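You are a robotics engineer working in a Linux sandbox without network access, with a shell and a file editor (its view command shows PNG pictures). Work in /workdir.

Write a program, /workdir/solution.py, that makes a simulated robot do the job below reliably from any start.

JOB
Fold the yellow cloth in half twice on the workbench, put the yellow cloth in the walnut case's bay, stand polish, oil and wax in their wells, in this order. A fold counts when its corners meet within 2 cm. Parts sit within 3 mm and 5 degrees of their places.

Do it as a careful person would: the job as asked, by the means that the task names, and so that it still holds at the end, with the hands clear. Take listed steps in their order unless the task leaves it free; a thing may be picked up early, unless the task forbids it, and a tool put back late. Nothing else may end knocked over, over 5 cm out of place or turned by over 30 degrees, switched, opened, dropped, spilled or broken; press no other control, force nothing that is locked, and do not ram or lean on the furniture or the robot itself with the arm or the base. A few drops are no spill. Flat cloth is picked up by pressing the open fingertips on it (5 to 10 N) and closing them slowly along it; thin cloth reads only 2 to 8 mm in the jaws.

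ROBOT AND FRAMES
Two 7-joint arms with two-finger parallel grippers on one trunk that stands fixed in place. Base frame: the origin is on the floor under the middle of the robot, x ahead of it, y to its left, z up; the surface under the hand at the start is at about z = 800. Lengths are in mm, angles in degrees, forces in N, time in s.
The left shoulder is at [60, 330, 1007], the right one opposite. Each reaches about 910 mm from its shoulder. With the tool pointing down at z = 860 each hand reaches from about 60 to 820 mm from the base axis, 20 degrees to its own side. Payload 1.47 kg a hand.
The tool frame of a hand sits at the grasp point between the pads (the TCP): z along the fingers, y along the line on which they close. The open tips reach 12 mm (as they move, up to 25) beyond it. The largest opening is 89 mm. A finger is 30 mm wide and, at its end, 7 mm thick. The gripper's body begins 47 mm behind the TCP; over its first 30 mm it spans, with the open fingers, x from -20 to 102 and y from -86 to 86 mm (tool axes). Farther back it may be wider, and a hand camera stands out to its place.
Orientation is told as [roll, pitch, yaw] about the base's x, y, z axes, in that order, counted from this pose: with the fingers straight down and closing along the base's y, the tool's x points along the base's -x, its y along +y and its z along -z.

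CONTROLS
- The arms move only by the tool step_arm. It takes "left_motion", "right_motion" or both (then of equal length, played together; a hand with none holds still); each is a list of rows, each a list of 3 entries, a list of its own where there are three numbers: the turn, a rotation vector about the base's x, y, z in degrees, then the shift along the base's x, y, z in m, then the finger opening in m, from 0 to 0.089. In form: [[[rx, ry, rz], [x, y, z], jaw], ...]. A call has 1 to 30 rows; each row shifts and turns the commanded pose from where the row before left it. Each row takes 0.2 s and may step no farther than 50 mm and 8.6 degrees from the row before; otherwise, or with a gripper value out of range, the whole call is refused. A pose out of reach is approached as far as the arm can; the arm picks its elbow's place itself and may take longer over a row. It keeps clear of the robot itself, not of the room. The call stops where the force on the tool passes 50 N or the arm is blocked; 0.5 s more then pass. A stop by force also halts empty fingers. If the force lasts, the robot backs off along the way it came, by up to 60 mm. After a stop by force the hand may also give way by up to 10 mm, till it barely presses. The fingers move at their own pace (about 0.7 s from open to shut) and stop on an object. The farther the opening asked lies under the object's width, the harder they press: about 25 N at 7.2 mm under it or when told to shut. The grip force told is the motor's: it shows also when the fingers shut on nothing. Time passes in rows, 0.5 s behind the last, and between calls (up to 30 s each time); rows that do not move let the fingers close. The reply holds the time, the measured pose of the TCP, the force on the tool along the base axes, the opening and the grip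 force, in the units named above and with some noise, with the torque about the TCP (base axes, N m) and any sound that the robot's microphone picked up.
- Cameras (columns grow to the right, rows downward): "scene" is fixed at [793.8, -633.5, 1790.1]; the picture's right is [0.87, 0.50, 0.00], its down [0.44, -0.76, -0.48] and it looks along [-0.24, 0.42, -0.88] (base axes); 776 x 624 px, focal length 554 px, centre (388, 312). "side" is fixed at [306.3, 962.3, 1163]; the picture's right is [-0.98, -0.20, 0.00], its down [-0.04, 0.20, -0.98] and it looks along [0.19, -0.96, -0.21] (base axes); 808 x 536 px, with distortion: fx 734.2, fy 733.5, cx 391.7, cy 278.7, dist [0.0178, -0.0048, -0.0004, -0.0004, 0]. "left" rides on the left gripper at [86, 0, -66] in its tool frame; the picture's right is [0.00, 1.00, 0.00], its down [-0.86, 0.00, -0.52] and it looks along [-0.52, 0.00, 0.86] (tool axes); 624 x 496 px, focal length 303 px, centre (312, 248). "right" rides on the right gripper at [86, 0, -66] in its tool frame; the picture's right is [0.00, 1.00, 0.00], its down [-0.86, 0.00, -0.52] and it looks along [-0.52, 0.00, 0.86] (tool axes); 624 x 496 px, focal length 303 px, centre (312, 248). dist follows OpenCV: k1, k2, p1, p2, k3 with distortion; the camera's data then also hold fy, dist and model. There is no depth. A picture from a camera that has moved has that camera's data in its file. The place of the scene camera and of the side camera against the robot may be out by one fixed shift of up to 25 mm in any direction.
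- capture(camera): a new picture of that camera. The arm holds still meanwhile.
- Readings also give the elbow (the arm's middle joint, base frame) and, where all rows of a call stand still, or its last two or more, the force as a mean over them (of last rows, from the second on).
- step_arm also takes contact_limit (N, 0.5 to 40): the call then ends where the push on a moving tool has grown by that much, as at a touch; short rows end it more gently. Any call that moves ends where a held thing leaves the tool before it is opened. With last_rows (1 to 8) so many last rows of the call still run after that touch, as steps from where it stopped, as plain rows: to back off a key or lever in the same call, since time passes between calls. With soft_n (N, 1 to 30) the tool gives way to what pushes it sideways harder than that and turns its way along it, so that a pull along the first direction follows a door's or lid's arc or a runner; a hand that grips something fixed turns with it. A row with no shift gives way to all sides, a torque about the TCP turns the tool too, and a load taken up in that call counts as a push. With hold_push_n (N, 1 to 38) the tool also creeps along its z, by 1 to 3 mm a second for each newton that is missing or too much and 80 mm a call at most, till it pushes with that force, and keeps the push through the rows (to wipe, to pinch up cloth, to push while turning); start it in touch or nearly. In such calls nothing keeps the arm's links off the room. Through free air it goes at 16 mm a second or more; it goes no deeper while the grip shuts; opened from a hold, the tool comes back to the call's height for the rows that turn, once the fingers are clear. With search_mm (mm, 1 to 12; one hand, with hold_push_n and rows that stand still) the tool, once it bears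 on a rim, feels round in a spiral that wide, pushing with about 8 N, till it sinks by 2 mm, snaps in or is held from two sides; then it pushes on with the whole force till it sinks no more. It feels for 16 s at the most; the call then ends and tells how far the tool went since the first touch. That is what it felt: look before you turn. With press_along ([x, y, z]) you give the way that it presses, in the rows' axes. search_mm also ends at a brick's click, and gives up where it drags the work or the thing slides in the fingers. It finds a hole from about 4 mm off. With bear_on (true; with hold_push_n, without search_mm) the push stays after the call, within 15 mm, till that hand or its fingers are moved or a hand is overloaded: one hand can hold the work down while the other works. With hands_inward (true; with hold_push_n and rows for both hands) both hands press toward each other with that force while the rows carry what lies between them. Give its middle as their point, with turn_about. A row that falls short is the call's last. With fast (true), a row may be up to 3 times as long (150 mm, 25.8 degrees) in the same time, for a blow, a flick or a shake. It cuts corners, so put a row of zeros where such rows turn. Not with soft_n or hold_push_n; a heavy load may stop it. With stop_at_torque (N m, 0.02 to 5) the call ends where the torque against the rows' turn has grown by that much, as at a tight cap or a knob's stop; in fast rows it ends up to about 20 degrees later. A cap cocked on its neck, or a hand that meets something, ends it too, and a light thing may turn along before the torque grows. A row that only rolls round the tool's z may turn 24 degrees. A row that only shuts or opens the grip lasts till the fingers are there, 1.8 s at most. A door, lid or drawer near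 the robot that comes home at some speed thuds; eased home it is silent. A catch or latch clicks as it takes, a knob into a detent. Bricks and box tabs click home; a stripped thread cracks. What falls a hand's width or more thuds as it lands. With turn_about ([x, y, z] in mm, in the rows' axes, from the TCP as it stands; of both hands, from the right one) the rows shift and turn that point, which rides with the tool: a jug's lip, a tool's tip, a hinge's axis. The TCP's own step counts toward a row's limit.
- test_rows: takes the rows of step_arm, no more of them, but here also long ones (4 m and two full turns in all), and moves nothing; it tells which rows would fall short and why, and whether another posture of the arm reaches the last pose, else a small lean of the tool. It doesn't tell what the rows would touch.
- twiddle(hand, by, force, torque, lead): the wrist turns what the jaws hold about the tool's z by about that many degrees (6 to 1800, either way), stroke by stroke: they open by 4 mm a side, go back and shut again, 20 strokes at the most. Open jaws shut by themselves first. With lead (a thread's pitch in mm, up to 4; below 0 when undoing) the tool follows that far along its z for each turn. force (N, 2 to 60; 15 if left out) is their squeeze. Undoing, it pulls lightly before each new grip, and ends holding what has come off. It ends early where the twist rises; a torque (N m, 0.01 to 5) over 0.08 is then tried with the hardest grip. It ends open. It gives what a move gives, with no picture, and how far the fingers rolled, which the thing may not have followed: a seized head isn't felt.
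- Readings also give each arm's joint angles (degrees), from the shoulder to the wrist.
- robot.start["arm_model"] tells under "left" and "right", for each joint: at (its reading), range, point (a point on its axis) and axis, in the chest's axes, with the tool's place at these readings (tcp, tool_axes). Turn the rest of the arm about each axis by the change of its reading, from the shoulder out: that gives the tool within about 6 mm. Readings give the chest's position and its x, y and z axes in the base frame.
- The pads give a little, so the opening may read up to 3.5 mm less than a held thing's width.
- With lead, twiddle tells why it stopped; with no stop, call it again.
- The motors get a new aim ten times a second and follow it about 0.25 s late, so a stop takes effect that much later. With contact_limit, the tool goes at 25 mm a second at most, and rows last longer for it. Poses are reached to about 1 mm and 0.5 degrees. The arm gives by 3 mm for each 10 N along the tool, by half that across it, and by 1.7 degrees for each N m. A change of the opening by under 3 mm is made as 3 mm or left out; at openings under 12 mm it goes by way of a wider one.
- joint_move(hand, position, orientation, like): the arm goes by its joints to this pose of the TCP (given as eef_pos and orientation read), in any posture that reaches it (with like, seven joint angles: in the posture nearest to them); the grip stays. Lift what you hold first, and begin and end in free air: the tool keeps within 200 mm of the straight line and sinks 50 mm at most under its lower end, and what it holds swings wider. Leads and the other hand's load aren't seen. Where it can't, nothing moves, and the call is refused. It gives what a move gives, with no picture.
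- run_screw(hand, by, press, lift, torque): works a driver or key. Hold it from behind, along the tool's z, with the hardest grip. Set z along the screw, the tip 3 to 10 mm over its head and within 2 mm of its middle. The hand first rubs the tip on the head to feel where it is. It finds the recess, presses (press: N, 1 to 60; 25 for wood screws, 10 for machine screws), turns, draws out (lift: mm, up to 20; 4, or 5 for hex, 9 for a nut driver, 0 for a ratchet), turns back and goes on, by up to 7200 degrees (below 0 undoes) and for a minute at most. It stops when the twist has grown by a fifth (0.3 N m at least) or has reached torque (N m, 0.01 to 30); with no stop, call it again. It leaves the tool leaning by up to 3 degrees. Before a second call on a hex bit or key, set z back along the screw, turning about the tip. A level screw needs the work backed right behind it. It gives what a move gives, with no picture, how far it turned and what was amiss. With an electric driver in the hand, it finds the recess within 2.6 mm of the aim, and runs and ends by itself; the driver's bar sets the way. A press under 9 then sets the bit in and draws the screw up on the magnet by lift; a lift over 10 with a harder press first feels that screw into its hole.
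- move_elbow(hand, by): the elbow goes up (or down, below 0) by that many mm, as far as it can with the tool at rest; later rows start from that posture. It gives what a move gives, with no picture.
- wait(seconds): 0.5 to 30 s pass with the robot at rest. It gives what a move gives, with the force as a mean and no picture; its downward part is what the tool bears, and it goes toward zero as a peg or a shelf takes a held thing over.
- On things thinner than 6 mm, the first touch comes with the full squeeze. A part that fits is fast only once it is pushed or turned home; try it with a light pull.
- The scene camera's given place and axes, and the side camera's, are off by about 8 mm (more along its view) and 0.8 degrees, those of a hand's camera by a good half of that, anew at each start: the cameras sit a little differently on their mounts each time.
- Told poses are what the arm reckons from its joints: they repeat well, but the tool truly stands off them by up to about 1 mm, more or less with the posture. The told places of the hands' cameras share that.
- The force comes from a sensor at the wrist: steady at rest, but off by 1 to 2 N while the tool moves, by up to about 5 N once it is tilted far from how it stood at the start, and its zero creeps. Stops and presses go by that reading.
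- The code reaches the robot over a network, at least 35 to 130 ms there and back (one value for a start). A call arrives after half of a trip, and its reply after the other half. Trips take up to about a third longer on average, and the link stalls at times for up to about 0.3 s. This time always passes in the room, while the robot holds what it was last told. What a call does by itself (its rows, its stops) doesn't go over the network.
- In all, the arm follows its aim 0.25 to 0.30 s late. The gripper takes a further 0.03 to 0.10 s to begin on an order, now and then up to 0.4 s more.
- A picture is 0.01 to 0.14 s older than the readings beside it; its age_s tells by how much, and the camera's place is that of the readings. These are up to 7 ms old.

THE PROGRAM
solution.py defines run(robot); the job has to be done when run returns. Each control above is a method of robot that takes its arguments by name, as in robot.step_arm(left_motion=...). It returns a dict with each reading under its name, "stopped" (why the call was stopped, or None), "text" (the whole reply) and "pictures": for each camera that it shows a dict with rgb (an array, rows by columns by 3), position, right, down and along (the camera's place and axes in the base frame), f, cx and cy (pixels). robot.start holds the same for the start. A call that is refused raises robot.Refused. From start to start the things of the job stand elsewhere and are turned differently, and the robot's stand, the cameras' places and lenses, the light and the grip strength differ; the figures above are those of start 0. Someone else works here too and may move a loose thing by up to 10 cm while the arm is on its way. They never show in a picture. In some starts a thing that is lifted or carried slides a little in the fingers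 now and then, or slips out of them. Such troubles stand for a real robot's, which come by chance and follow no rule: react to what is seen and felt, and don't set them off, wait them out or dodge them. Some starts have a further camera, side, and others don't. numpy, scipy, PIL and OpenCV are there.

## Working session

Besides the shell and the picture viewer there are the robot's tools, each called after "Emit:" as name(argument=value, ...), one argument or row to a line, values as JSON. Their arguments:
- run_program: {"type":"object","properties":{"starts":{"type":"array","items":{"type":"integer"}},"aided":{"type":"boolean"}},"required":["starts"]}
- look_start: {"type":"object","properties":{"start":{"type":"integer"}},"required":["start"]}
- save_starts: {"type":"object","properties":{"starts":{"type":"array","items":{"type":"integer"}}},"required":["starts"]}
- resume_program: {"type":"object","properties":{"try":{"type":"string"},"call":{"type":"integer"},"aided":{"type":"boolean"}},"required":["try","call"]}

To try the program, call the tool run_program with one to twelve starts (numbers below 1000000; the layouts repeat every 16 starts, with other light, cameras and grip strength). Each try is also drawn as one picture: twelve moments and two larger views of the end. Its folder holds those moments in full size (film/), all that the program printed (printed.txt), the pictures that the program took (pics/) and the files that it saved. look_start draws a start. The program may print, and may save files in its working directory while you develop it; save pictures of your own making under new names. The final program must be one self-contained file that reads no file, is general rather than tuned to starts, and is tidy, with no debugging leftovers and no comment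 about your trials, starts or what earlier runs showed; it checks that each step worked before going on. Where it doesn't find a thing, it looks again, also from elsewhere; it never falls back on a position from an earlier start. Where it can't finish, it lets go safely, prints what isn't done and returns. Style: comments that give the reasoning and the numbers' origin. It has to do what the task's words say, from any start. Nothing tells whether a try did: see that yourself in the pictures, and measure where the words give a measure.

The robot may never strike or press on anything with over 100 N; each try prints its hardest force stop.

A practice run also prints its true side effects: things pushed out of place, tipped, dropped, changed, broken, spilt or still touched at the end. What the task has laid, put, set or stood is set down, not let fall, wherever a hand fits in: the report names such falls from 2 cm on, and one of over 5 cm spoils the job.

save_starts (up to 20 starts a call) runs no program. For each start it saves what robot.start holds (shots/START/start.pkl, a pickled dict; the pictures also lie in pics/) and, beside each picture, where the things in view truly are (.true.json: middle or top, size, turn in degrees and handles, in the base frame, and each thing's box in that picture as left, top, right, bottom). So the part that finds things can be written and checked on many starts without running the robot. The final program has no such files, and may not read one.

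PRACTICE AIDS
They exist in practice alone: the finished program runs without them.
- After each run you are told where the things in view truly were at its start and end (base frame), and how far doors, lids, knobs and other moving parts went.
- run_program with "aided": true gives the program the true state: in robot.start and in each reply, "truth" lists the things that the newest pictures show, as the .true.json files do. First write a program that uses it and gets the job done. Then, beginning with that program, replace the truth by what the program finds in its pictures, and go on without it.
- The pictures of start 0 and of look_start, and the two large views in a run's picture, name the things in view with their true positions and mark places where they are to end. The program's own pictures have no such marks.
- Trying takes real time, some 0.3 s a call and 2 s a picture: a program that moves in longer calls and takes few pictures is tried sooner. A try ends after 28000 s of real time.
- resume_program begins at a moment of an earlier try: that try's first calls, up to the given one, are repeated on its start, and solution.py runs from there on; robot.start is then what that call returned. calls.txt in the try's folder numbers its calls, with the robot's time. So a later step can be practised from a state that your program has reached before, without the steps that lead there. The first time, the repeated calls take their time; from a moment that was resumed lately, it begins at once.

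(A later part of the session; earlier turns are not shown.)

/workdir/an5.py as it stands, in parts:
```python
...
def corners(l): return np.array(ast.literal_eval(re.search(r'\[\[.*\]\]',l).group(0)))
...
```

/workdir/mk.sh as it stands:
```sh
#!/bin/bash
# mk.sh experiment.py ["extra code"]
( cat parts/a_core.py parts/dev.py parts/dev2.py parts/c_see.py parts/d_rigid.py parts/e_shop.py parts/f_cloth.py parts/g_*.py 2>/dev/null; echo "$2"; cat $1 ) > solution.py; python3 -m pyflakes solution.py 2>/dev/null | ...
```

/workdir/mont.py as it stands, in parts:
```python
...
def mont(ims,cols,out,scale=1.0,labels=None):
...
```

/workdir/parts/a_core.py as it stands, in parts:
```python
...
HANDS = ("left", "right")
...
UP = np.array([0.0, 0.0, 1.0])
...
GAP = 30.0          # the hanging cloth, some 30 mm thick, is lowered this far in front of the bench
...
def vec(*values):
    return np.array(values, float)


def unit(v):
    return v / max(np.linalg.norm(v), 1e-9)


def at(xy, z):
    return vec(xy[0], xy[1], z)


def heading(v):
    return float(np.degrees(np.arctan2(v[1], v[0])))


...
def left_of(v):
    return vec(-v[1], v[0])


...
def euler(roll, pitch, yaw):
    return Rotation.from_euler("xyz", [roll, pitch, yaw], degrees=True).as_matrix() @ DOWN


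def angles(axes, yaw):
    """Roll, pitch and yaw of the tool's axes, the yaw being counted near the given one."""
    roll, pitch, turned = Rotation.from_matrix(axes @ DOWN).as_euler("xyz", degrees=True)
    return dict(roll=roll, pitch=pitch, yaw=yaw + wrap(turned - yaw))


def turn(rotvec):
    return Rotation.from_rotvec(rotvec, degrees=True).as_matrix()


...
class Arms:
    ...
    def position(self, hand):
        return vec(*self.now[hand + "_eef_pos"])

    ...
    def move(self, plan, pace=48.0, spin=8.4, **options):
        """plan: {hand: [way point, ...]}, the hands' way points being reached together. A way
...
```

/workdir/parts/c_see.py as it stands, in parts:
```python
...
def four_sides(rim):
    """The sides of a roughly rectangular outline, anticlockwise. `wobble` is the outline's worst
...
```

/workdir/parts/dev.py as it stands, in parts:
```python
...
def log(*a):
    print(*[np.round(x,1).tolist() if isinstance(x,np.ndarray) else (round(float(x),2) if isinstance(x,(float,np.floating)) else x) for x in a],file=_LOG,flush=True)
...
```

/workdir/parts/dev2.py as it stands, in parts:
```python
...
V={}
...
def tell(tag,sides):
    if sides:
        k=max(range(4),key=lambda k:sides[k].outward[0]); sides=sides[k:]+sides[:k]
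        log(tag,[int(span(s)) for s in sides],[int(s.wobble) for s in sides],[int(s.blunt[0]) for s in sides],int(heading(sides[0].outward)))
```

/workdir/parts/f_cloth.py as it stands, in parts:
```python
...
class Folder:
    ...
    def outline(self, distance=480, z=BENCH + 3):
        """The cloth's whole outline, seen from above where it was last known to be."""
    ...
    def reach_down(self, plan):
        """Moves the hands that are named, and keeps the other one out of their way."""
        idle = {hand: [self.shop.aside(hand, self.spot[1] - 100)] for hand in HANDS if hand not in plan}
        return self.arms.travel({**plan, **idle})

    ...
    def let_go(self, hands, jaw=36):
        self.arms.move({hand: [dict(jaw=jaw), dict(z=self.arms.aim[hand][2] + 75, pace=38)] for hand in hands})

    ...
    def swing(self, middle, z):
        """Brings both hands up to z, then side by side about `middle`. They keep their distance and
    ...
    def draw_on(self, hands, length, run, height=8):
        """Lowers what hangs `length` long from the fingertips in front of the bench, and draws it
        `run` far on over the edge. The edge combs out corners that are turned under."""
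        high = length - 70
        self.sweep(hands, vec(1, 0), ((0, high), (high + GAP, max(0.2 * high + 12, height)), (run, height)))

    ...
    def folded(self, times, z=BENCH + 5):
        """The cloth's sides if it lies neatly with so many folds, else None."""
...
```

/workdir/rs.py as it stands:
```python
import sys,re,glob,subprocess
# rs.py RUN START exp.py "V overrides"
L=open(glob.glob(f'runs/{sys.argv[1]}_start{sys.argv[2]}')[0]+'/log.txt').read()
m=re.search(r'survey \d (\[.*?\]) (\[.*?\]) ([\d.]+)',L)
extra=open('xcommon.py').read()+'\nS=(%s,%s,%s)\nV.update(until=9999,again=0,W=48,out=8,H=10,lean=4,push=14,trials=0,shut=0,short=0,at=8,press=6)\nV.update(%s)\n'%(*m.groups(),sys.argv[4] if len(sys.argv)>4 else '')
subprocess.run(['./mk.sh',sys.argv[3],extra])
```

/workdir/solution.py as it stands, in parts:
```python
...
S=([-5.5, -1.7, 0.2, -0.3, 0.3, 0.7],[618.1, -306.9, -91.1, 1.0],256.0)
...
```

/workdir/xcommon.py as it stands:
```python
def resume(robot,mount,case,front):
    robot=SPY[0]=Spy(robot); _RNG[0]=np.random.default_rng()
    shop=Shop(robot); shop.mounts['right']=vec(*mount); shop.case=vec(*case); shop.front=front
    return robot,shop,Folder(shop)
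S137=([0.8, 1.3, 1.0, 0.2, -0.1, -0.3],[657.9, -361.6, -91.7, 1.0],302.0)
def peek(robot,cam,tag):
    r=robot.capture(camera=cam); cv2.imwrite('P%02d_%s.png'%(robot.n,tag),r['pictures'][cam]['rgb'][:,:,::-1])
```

```bash
cd /workdir && for r in 021 022 023 024; do echo "== $r"; sed -n '/^def run/,$p' $(ls -d runs/${r}_*|head -1)/solution.py | cut -c1-200 | tail -n +3; done; sed -n '/def fold_again/,/def stow/p' old/f_cloth_017.py | cut -c1-160
```

```text
== 021
    f.place=vec(490,50); sides=four_sides(f.outline())
    f.fold_once(sides); log('FOLD1'); sides=four_sides(f.outline(380)); tell('seen1',sides)
    free,spine=(max(sides,key=lambda side:sign*side.outward[1]) for sign in (1,-1))
    R=(spine.start+spine.end)/2-spine.outward*20; L=(free.start+free.end)/2-free.outward*14
    line=heading(L-R); log('M2',L,R)
    arms.travel({'left':[dict(p=at(L+vec(0,200),950),roll=0,pitch=0,yaw=270,jaw=89)]})
    arms.travel({'right':[dict(p=at(R,890),roll=0,pitch=0,yaw=line,jaw=89)],'left':[dict(p=at(L+vec(0,130),850),roll=0,pitch=-20,yaw=270,jaw=89)]})
    arms.move({'right':[dict(z=832,pace=28)]}); arms.move({'right':[dict(rows=6)]},hold_push_n=6); arms.move({'right':[dict(jaw=0,rows=2)]},hold_push_n=6)
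    peek(robot,'left','closed'); peek(robot,'scene','closed')
    for z in (845,865,890):
        arms.move({'right':[dict(z=z,pace=10)]}); peek(robot,'left','z%d'%z)
== 022
    R=arms.aim['right'][:2].copy(); line=arms.aim['right'][5]; u=direction(line)
    L=R+u*104
    # left leans 12 degrees away
    axes=turn(at(left_of(u),0)*12)@euler(0,0,line+180)
    log('tool z',axes[:,2])
    roll,pitch,_=Rotation.from_matrix(axes@DOWN).as_euler('xyz',degrees=True)
    p=at(L,802)-TIP*axes[:,2]
    arms.travel({'left':[dict(p=p+vec(0,0,75)+at(u*40,0),roll=roll,pitch=pitch,yaw=line+180,jaw=70),dict(p=p+vec(0,0,60))]}); peek(robot,'left','above')
    arms.move({'left':[dict(p=p+vec(0,0,3),pace=15)]}); peek(robot,'left','down')
    arms.move({'left':[dict(jaw=0,rows=2)]}); peek(robot,'left','shut')
    arms.move({h:[dict(z=900,pace=20)] for h in HANDS}); peek(robot,'left','up'); 
    f.land_packet()
    log('FOLD2'); sides=four_sides(f.outline(320)); tell('seen2',sides)
== 023
    R=arms.aim['right'][:2].copy(); line=arms.aim['right'][5]; u=direction(line)
    arms.move({'right':[dict(z=LIFT,pace=10)]})
    L=R+u*OUT
    axes=turn(at(left_of(u),0)*LEAN)@euler(0,0,line+180)
    roll,pitch,_=Rotation.from_matrix(axes@DOWN).as_euler('xyz',degrees=True)
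    p=at(L,TIPZ)-TIP*axes[:,2]
    arms.travel({'left':[dict(p=p+vec(0,0,75)+at(u*40,0),roll=roll,pitch=pitch,yaw=line+180,jaw=70),dict(p=p+vec(0,0,60))]})
    arms.move({'left':[dict(p=p,pace=15)]}); peek(robot,'left','down')
    arms.move({'left':[dict(jaw=0,rows=2)]}); peek(robot,'left','shut')
    arms.move({h:[dict(z=960,pace=20)] for h in HANDS}); peek(robot,'left','up'); 
    f.swing(vec(shop.front+20,0),985); f.lay(HANDS,vec(1,0),115,200); f.let_go(HANDS); f.place=vec(shop.front+160,0)
    log('FOLD2'); sides=four_sides(f.outline(320)); tell('seen2',sides)
== 024
    f.place=vec(475,0); sides=four_sides(f.outline(380)); tell('seen1',sides)
    near,far=(max(sides,key=lambda side:sign*side.outward[0]) for sign in (-1,1))
    a=unit(near.end-near.start); inward=-near.outward
    hems=dict(left=near.start+a*12,right=near.end-a*14); goals=dict(left=far.end+a*12,right=far.start-a*14)
    line=heading(-a)
    scoop(f,hems,inward,dict(left=line+180,right=line)); peek(robot,'left','shut')
    arms.move({h:[dict(z=850,pace=10)] for h in HANDS}); peek(robot,'left','up')
    plan={}
    for h in HANDS:
        s=arms.aim[h][:2].copy(); e=goals[h]-inward*50
        plan[h]=[dict(p=at(s+(e-s)*(1-np.cos(t))/2,REST+14+75*np.sin(t)),pace=20) for t in np.radians([35,60,90,120,150,180])]
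    arms.travel(plan); peek(robot,'left','there')
    arms.move({h:[dict(jaw=60,p=arms.aim[h][:3]+at(inward*28,0),rows=3),dict(z=900,pace=20)] for h in HANDS}); peek(robot,'left','open')
    f.place=vec(550,0)
    log('FOLD2'); sides=four_sides(f.outline(320)); tell('seen2',sides)
    def fold_again(self, sides):
        """The same across the folded cloth. Both folds then meet in the corner that points to the bay."""
        free, spine = (max(sides, key=lambda side: sign * side.outward[1]) for sign in (1, -1))
        redraw(m2=[(44, 13, 6), (44, 9, 9), (36, 13, 9)])  #D
        log('M2', dict(V))  #D
        width, inset, push = V['m2']
        spots = {"left": (free.start + free.end) / 2 - free.outward * inset,
                 "right": (spine.start + spine.end) / 2 - spine.outward * 16}
        line = heading(spots["left"] - spots["right"])
        spots["left"] += direction(line) * max(116 - np.linalg.norm(spots["left"] - spots["right"]), 0)
        for _ in range(3):
            if self.pinch(spots, {"left": line + 180, "right": line}, width, push):
                if self.arms.width("left") > 3:
                    break
                self.shop.robot.capture(camera='left')  #D
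                self.arms.move({hand: [dict(z=830, pace=6)] for hand in HANDS})
                self.iron(dict.fromkeys(HANDS, np.zeros(2)), width + 4)
                self.shop.robot.capture(camera='left')  #D
            push += 2
        else:
            return False
        toward = direction(self.shop.case[2] + 90)
        bay = placed(BAY_MIDDLE, self.shop.case)
        short = bay[0] + 70 - self.shop.front - 190
        end = bay + toward * (70 - short) + left_of(toward) * short
        self.arms.travel(self.swing(end - toward * 190, heading(toward) + 90, 985))
        self.lay(HANDS, toward, 128, 190)
        self.let_go(HANDS)
        self.place = end - toward * 60
        return True

    def stow(self, rim):
```

```bash
cd /workdir && cat > x7.py <<'E'
def run(robot):
    robot,shop,f=resume(robot,*S); arms=f.arms
    f.place=vec(S[2]+100,20); log(V)
    for inset,push,slide in V['list']:
        sides=four_sides(f.outline(400,805)); tell('seen1',sides)
        near,far=(max(sides,key=lambda s:k*s.outward[0]) for k in (-1,1))
        C,O=(near.start+near.end)/2,(far.start+far.end)/2; u=unit(O-C); yaw=180+heading(u)
        B=robot.corners(); plan={}
        for hand,lean,spot in (('left',V['lc'],C+u*inset),('right',-V['lo'],O-u*5)):
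            axes=turn(at(-left_of(u)*lean,0))@euler(0,0,yaw)
            corner=23*axes[:,2]+15*axes[:,0]*np.sign(-lean)*np.sign(axes[:2,0]@u)
            p=at(spot,802)-corner
            plan[hand]=[dict(angles(axes,yaw),p=p+UP*60,jaw=44),dict(p=p-axes[:,2]*8,pace=25)]
        log('TRY',inset,push,slide,f.reach_down(plan))
        arms.move({h:[dict(rows=7)] for h in HANDS},hold_push_n=push)
        if slide: arms.move({'left':[dict(p=arms.aim['left'][:3]+at(u*slide,0),pace=3)]},hold_push_n=push)
        arms.move({h:[dict(jaw=0,rows=2)] for h in HANDS},hold_push_n=push)
        low={h:arms.position(h) for h in HANDS}
        arms.move({h:[dict(z=880,pace=15)] for h in HANDS}); peek(robot,'left','up')
        A=robot.corners(); moved=np.abs(A[:,1]-B[:,1]); log('moved',moved)
        if moved.min()>0.6*moved.max(): break
        arms.move({h:[dict(p=low[h]+UP*2,pace=15)] for h in HANDS})
        arms.move({h:[dict(rows=4),dict(jaw=60,rows=3)] for h in HANDS},hold_push_n=5)
        arms.move({h:[dict(z=900)] for h in HANDS})
    else: return
    f.swing(vec(shop.front-GAP,0),985); peek(robot,'scene','hang')
    f.draw_on(HANDS,130,GAP+195,12); f.let_go(HANDS); f.place=vec(shop.front+130,0); f.folded(2)
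E
python3 rs.py 030 151 x7.py "lc=25,lo=15,list=[(0,10,0),(0,25,0),(-6,10,12)]"
```

```text
(no output)
```

Emit:
resume_program(
  try="030_start151",
  call=75,
  aided=true,
)

```text
start 151: the program ran to its end; ended at 234 s after 23 calls; force stops 0; side effects: none; picture: runs/039_start151/film.png
truly, at the start (base frame, mm): yellow cloth middle [602.0, 224.0, 819.0], its own corners [[644.0, 247.0, 801.0], [580.0, 339.0, 801.0], [634.0, 304.0, 816.0], [589.0, 79.0, 804.0]], 26% lying open; workbench top [510.0, -80.0, 802.0], turned -90.0 degrees; walnut case's bay top [617.0, -268.0, 812.0], turned -91.0 degrees; walnut case middle [617.0, -308.0, 818.0], turned -91.0 degrees; guitar polish bottle middle [687.0, -504.0, 854.0], turned -87.0 degrees; fretboard oil bottle middle [612.0, -503.0, 846.0], turned -84.0 degrees; fret wax tin middle [537.0, -502.0, 822.0], turned -91.0 degrees; black neck bolt middle [794.0, 30.0, 840.0], turned -99.0 degrees; left bench drawer middle [472.0, 150.0, 678.0], slid to 0.0 (shut 0.0, open 340.0); mahogany trial block middle [794.0, 30.0, 818.0], turned -99.0 degrees; cardboard sheet middle [679.0, -229.0, 802.0], turned -90.0 degrees
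truly, at the end (base frame, mm): yellow cloth middle [421.0, -4.0, 806.0], its own corners [[346.0, 64.0, 801.0], [356.0, 62.0, 801.0], [381.0, 80.0, 801.0], [353.0, 64.0, 802.0]], 25% lying open; workbench top [510.0, -80.0, 802.0], turned -90.0 degrees; walnut case's bay top [617.0, -268.0, 812.0], turned -91.0 degrees; walnut case middle [617.0, -308.0, 818.0], turned -91.0 degrees; guitar polish bottle middle [687.0, -504.0, 854.0], turned -87.0 degrees; fretboard oil bottle middle [612.0, -503.0, 846.0], turned -84.0 degrees; fret wax tin middle [537.0, -502.0, 822.0], turned -91.0 degrees; vise jaw middle [258.0, 530.0, 858.0], slid to 80.0 (shut 0.0, open 90.0); vise handle middle [171.0, 530.0, 840.0], turned to 7200.0 degrees (shut 0.0, open 8100.0)
truly, parts that move: left bench drawer slides from 0 (shut) to 340 (open) mm: 0 at the start, 0 to 0 on the way, 0 at the end; vise jaw slides from 0 (shut) to 90 (open) mm: 80 at the start, 80 to 80 on the way, 80 at the end; vise handle turns from 0 (shut) to 8100 (open) degrees: 7200 at the start, 7200 to 7200 on the way, 7200 at the end
```

```bash
cd /workdir; cat > sh2.sh <<'E'
#!/bin/bash
grep -hE "cap |seen|TRY|moved|w1?[0-9]\.[0-9] g|Trace|Error|force|block|short" runs/$1*/log.txt | sed -E 's/, /,/g; s/\([0-9]+s\)//; s/F\[[^]]*\]//g' | cut -c1-150
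python3 - $1 <<'P'
import sys,glob,cv2,mont
d=glob.glob('runs/%s_*'%sys.argv[1])[0]; ims=[];lab=[]
for f in sorted(glob.glob(d+'/P*.png')):
    im=cv2.imread(f); ims.append(im[150:481,146:477] if im.shape[0]<500 else im[60:391,230:561]); lab.append(f.split('/')[-1][:-4])
for f in sorted(glob.glob(d+'/L*.png'))[1:]: ims.append(cv2.imread(f)[50:-50,50:-50]); lab.append(f[-7:-4])
mont.mont(ims,4,'v/a.png',1,lab)
P
E
chmod +x sh2.sh; ./sh2.sh 039
```

```text
{'until': 9999,'again': 0,'W': 48,'out': 8,'H': 10,'lean': 4,'push': 14,'trials': 0,'shut': 0,'short': 0,'at': 8,'press': 6,'lc': 25,'lo': 15,'list': 
#2 cap right [[319,-146,801],[325,151,801],[322,146,803],[320,-145,802]] 0.51 810.0
seen1 [292,146,291,144] [3,0,2,0] [1,1,5,6] -1
TRY 0 10 0 True
#5 t=195.8 l[325.8,0.9,829.9] [0,25,178]  w2.4 g12| r[453.1,0.4,828.3] [0,-15,178]  w3.7 g8| 
#6 t=198.1 l[323.9,2.7,882.1] [0,25,178]  w2.0 g11| r[450.9,-0.7,878.7] [0,-15,178]  w3.1 g6| 
#7 cap left [[326,-117,801],[315,112,801],[304,97,801],[321,-104,801]] 0.39 872.0
moved [29.0,39.0,49.0,41.0]
#8 t=199.7 l[326.7,0.7,833.0] [0,25,178]  w2.0 g11| r[452.9,-0.1,831.2] [0,-15,178]  w3.1 g7| 
#12 cap right [[350,-145,801],[276,77,801],[266,53,801],[354,-145,801]] 0.42 829.0
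seen1 [244,146,233,142] [4,6,6,1] [6,0,17,1] 23
TRY 0 25 0 True
#15 t=218.0 l[319.8,-40.9,829.9] [1,25,-161]  w6.5 g13| r[436.6,10.2,827.8] [-1,-14,-161]  w5.1 g4| 
#16 t=220.5 l[318.1,-31.6,883.1] [0,25,-161]  w6.1 g12| r[430.8,5.8,878.1] [0,-15,-161]  w4.8 g3| 
#17 cap left [[334,-110,801],[284,39,801],[276,6,801],[335,-105,802]] 0.29 892.0
moved [35.0,38.0,47.0,40.0]
#18 t=225.2 l[226.1,58.9,985.8] [0,25,91]  w4.4 g28| r[226.1,-59.2,984.7] [0,-15,90]  w2.7 g28| 
#19 cap scene [[218,61,848],[229,61,856],[220,77,879],[218,66,865]] 0.07 998.0
#20 t=229.0 l[451.7,59.0,836.3] [0,25,91]  w4.4 g28| r[451.6,-59.5,837.5] [0,-15,90]  w2.7 g28| 
#23 cap right [[346,64,801],[356,62,801],[381,80,801],[353,64,802]] 0.25 831.0
seen2 [138,146,168,149] [10,17,1,1] [3,11,23,2] 1
```

View /workdir/v/a.png

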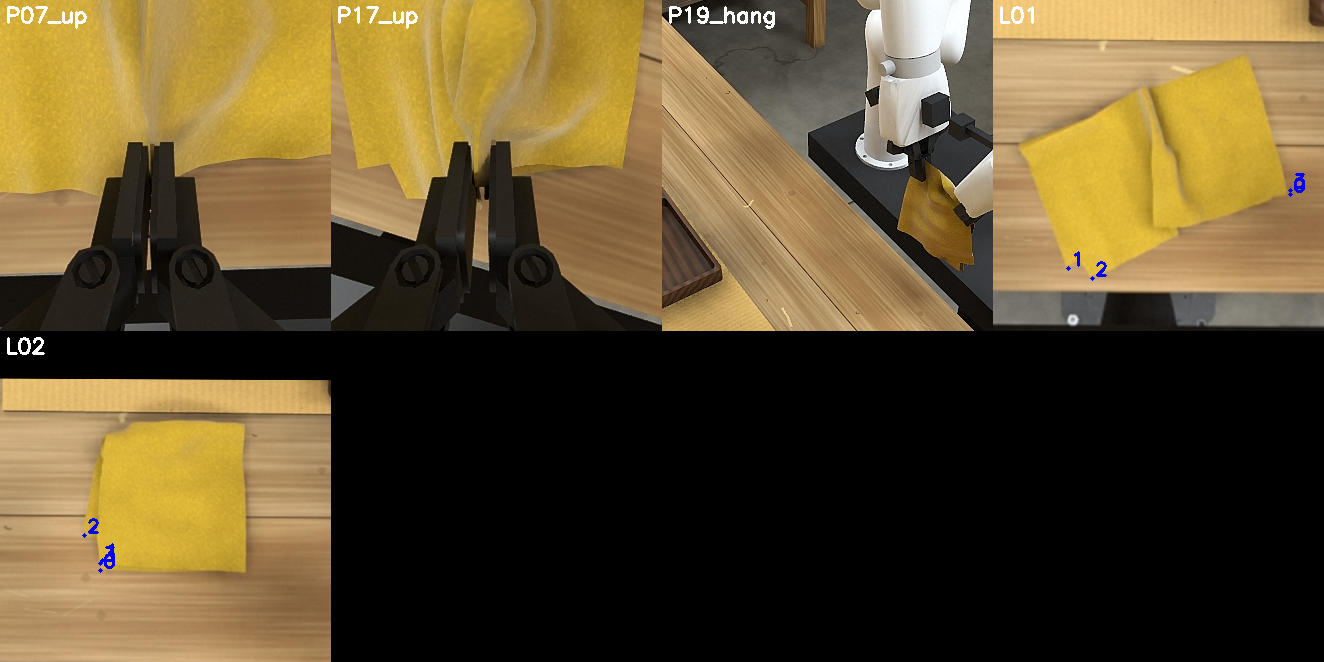

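```bash
cd /workdir && ls && wc -l parts/*.py && cat x7.py && cat mk.sh rs.py
```

```text
an1.py
an2.py
an3.py
an4.py
an5.py
an6.py
an7.py
an8.py
e1.py
e10.py
e11.py
e12.py
e13.py
e2.py
e3.py
e4.py
e5.py
e6.py
e7.py
e8.py
e9.py
ecommon.py
geo.py
lab.py
lib.py
log.txt
m1.py
mk.sh
mock.py
mont.py
old
parts
pics
pk.py
rs.py
runs
seq.py
sh.sh
sh2.sh
shots
show.sh
solution.py
start0
t1.py
t10.py
t11.py
t12.py
t13.py
t2.py
t20.py
t3.py
t4.py
t5.py
t6.py
t7.py
t8.py
t9.py
tr.py
v
x1.py
x2.py
x3.py
x4.py
x5.py
x6.py
x7.py
xcommon.py
  334 parts/a_core.py
  139 parts/c_see.py
  102 parts/d_rigid.py
   24 parts/dev.py
   23 parts/dev2.py
   81 parts/e_shop.py
  481 parts/f_cloth.py
  176 parts/g_parts.py
 1360 total
def run(robot):
    robot,shop,f=resume(robot,*S); arms=f.arms
    f.place=vec(S[2]+100,20); log(V)
    for inset,push,slide in V['list']:
        sides=four_sides(f.outline(400,805)); tell('seen1',sides)
        near,far=(max(sides,key=lambda s:k*s.outward[0]) for k in (-1,1))
        C,O=(near.start+near.end)/2,(far.start+far.end)/2; u=unit(O-C); yaw=180+heading(u)
        B=robot.corners(); plan={}
        for hand,lean,spot in (('left',V['lc'],C+u*inset),('right',-V['lo'],O-u*5)):
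            axes=turn(at(-left_of(u)*lean,0))@euler(0,0,yaw)
            corner=23*axes[:,2]+15*axes[:,0]*np.sign(-lean)*np.sign(axes[:2,0]@u)
            p=at(spot,802)-corner
            plan[hand]=[dict(angles(axes,yaw),p=p+UP*60,jaw=44),dict(p=p-axes[:,2]*8,pace=25)]
        log('TRY',inset,push,slide,f.reach_down(plan))
        arms.move({h:[dict(rows=7)] for h in HANDS},hold_push_n=push)
        if slide: arms.move({'left':[dict(p=arms.aim['left'][:3]+at(u*slide,0),pace=3)]},hold_push_n=push)
        arms.move({h:[dict(jaw=0,rows=2)] for h in HANDS},hold_push_n=push)
        low={h:arms.position(h) for h in HANDS}
        arms.move({h:[dict(z=880,pace=15)] for h in HANDS}); peek(robot,'left','up')
        A=robot.corners(); moved=np.abs(A[:,1]-B[:,1]); log('moved',moved)
        if moved.min()>0.6*moved.max(): break
        arms.move({h:[dict(p=low[h]+UP*2,pace=15)] for h in HANDS})
        arms.move({h:[dict(rows=4),dict(jaw=60,rows=3)] for h in HANDS},hold_push_n=5)
        arms.move({h:[dict(z=900)] for h in HANDS})
    else: return
    f.swing(vec(shop.front-GAP,0),985); peek(robot,'scene','hang')
    f.draw_on(HANDS,130,GAP+195,12); f.let_go(HANDS); f.place=vec(shop.front+130,0); f.folded(2)
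#!/bin/bash
# mk.sh experiment.py ["extra code"]
( cat parts/a_core.py parts/dev.py parts/dev2.py parts/c_see.py parts/d_rigid.py parts/e_shop.py parts/f_cloth.py parts/g_*.py 2>/dev/null; echo "$2"; cat $1 ) > solution.py; python3 -m pyflakes solution.py 2>/dev/null | grep -v imported; python3 -c "import ast;ast.parse(open('solution.py').read())"
import sys,re,glob,subprocess
# rs.py RUN START exp.py "V overrides"
L=open(glob.glob(f'runs/{sys.argv[1]}_start{sys.argv[2]}')[0]+'/log.txt').read()
m=re.search(r'survey \d (\[.*?\]) (\[.*?\]) ([\d.]+)',L)
extra=open('xcommon.py').read()+'\nS=(%s,%s,%s)\nV.update(until=9999,again=0,W=48,out=8,H=10,lean=4,push=14,trials=0,shut=0,short=0,at=8,press=6)\nV.update(%s)\n'%(*m.groups(),sys.argv[4] if len(sys.argv)>4 else '')
subprocess.run(['./mk.sh',sys.argv[3],extra])
```

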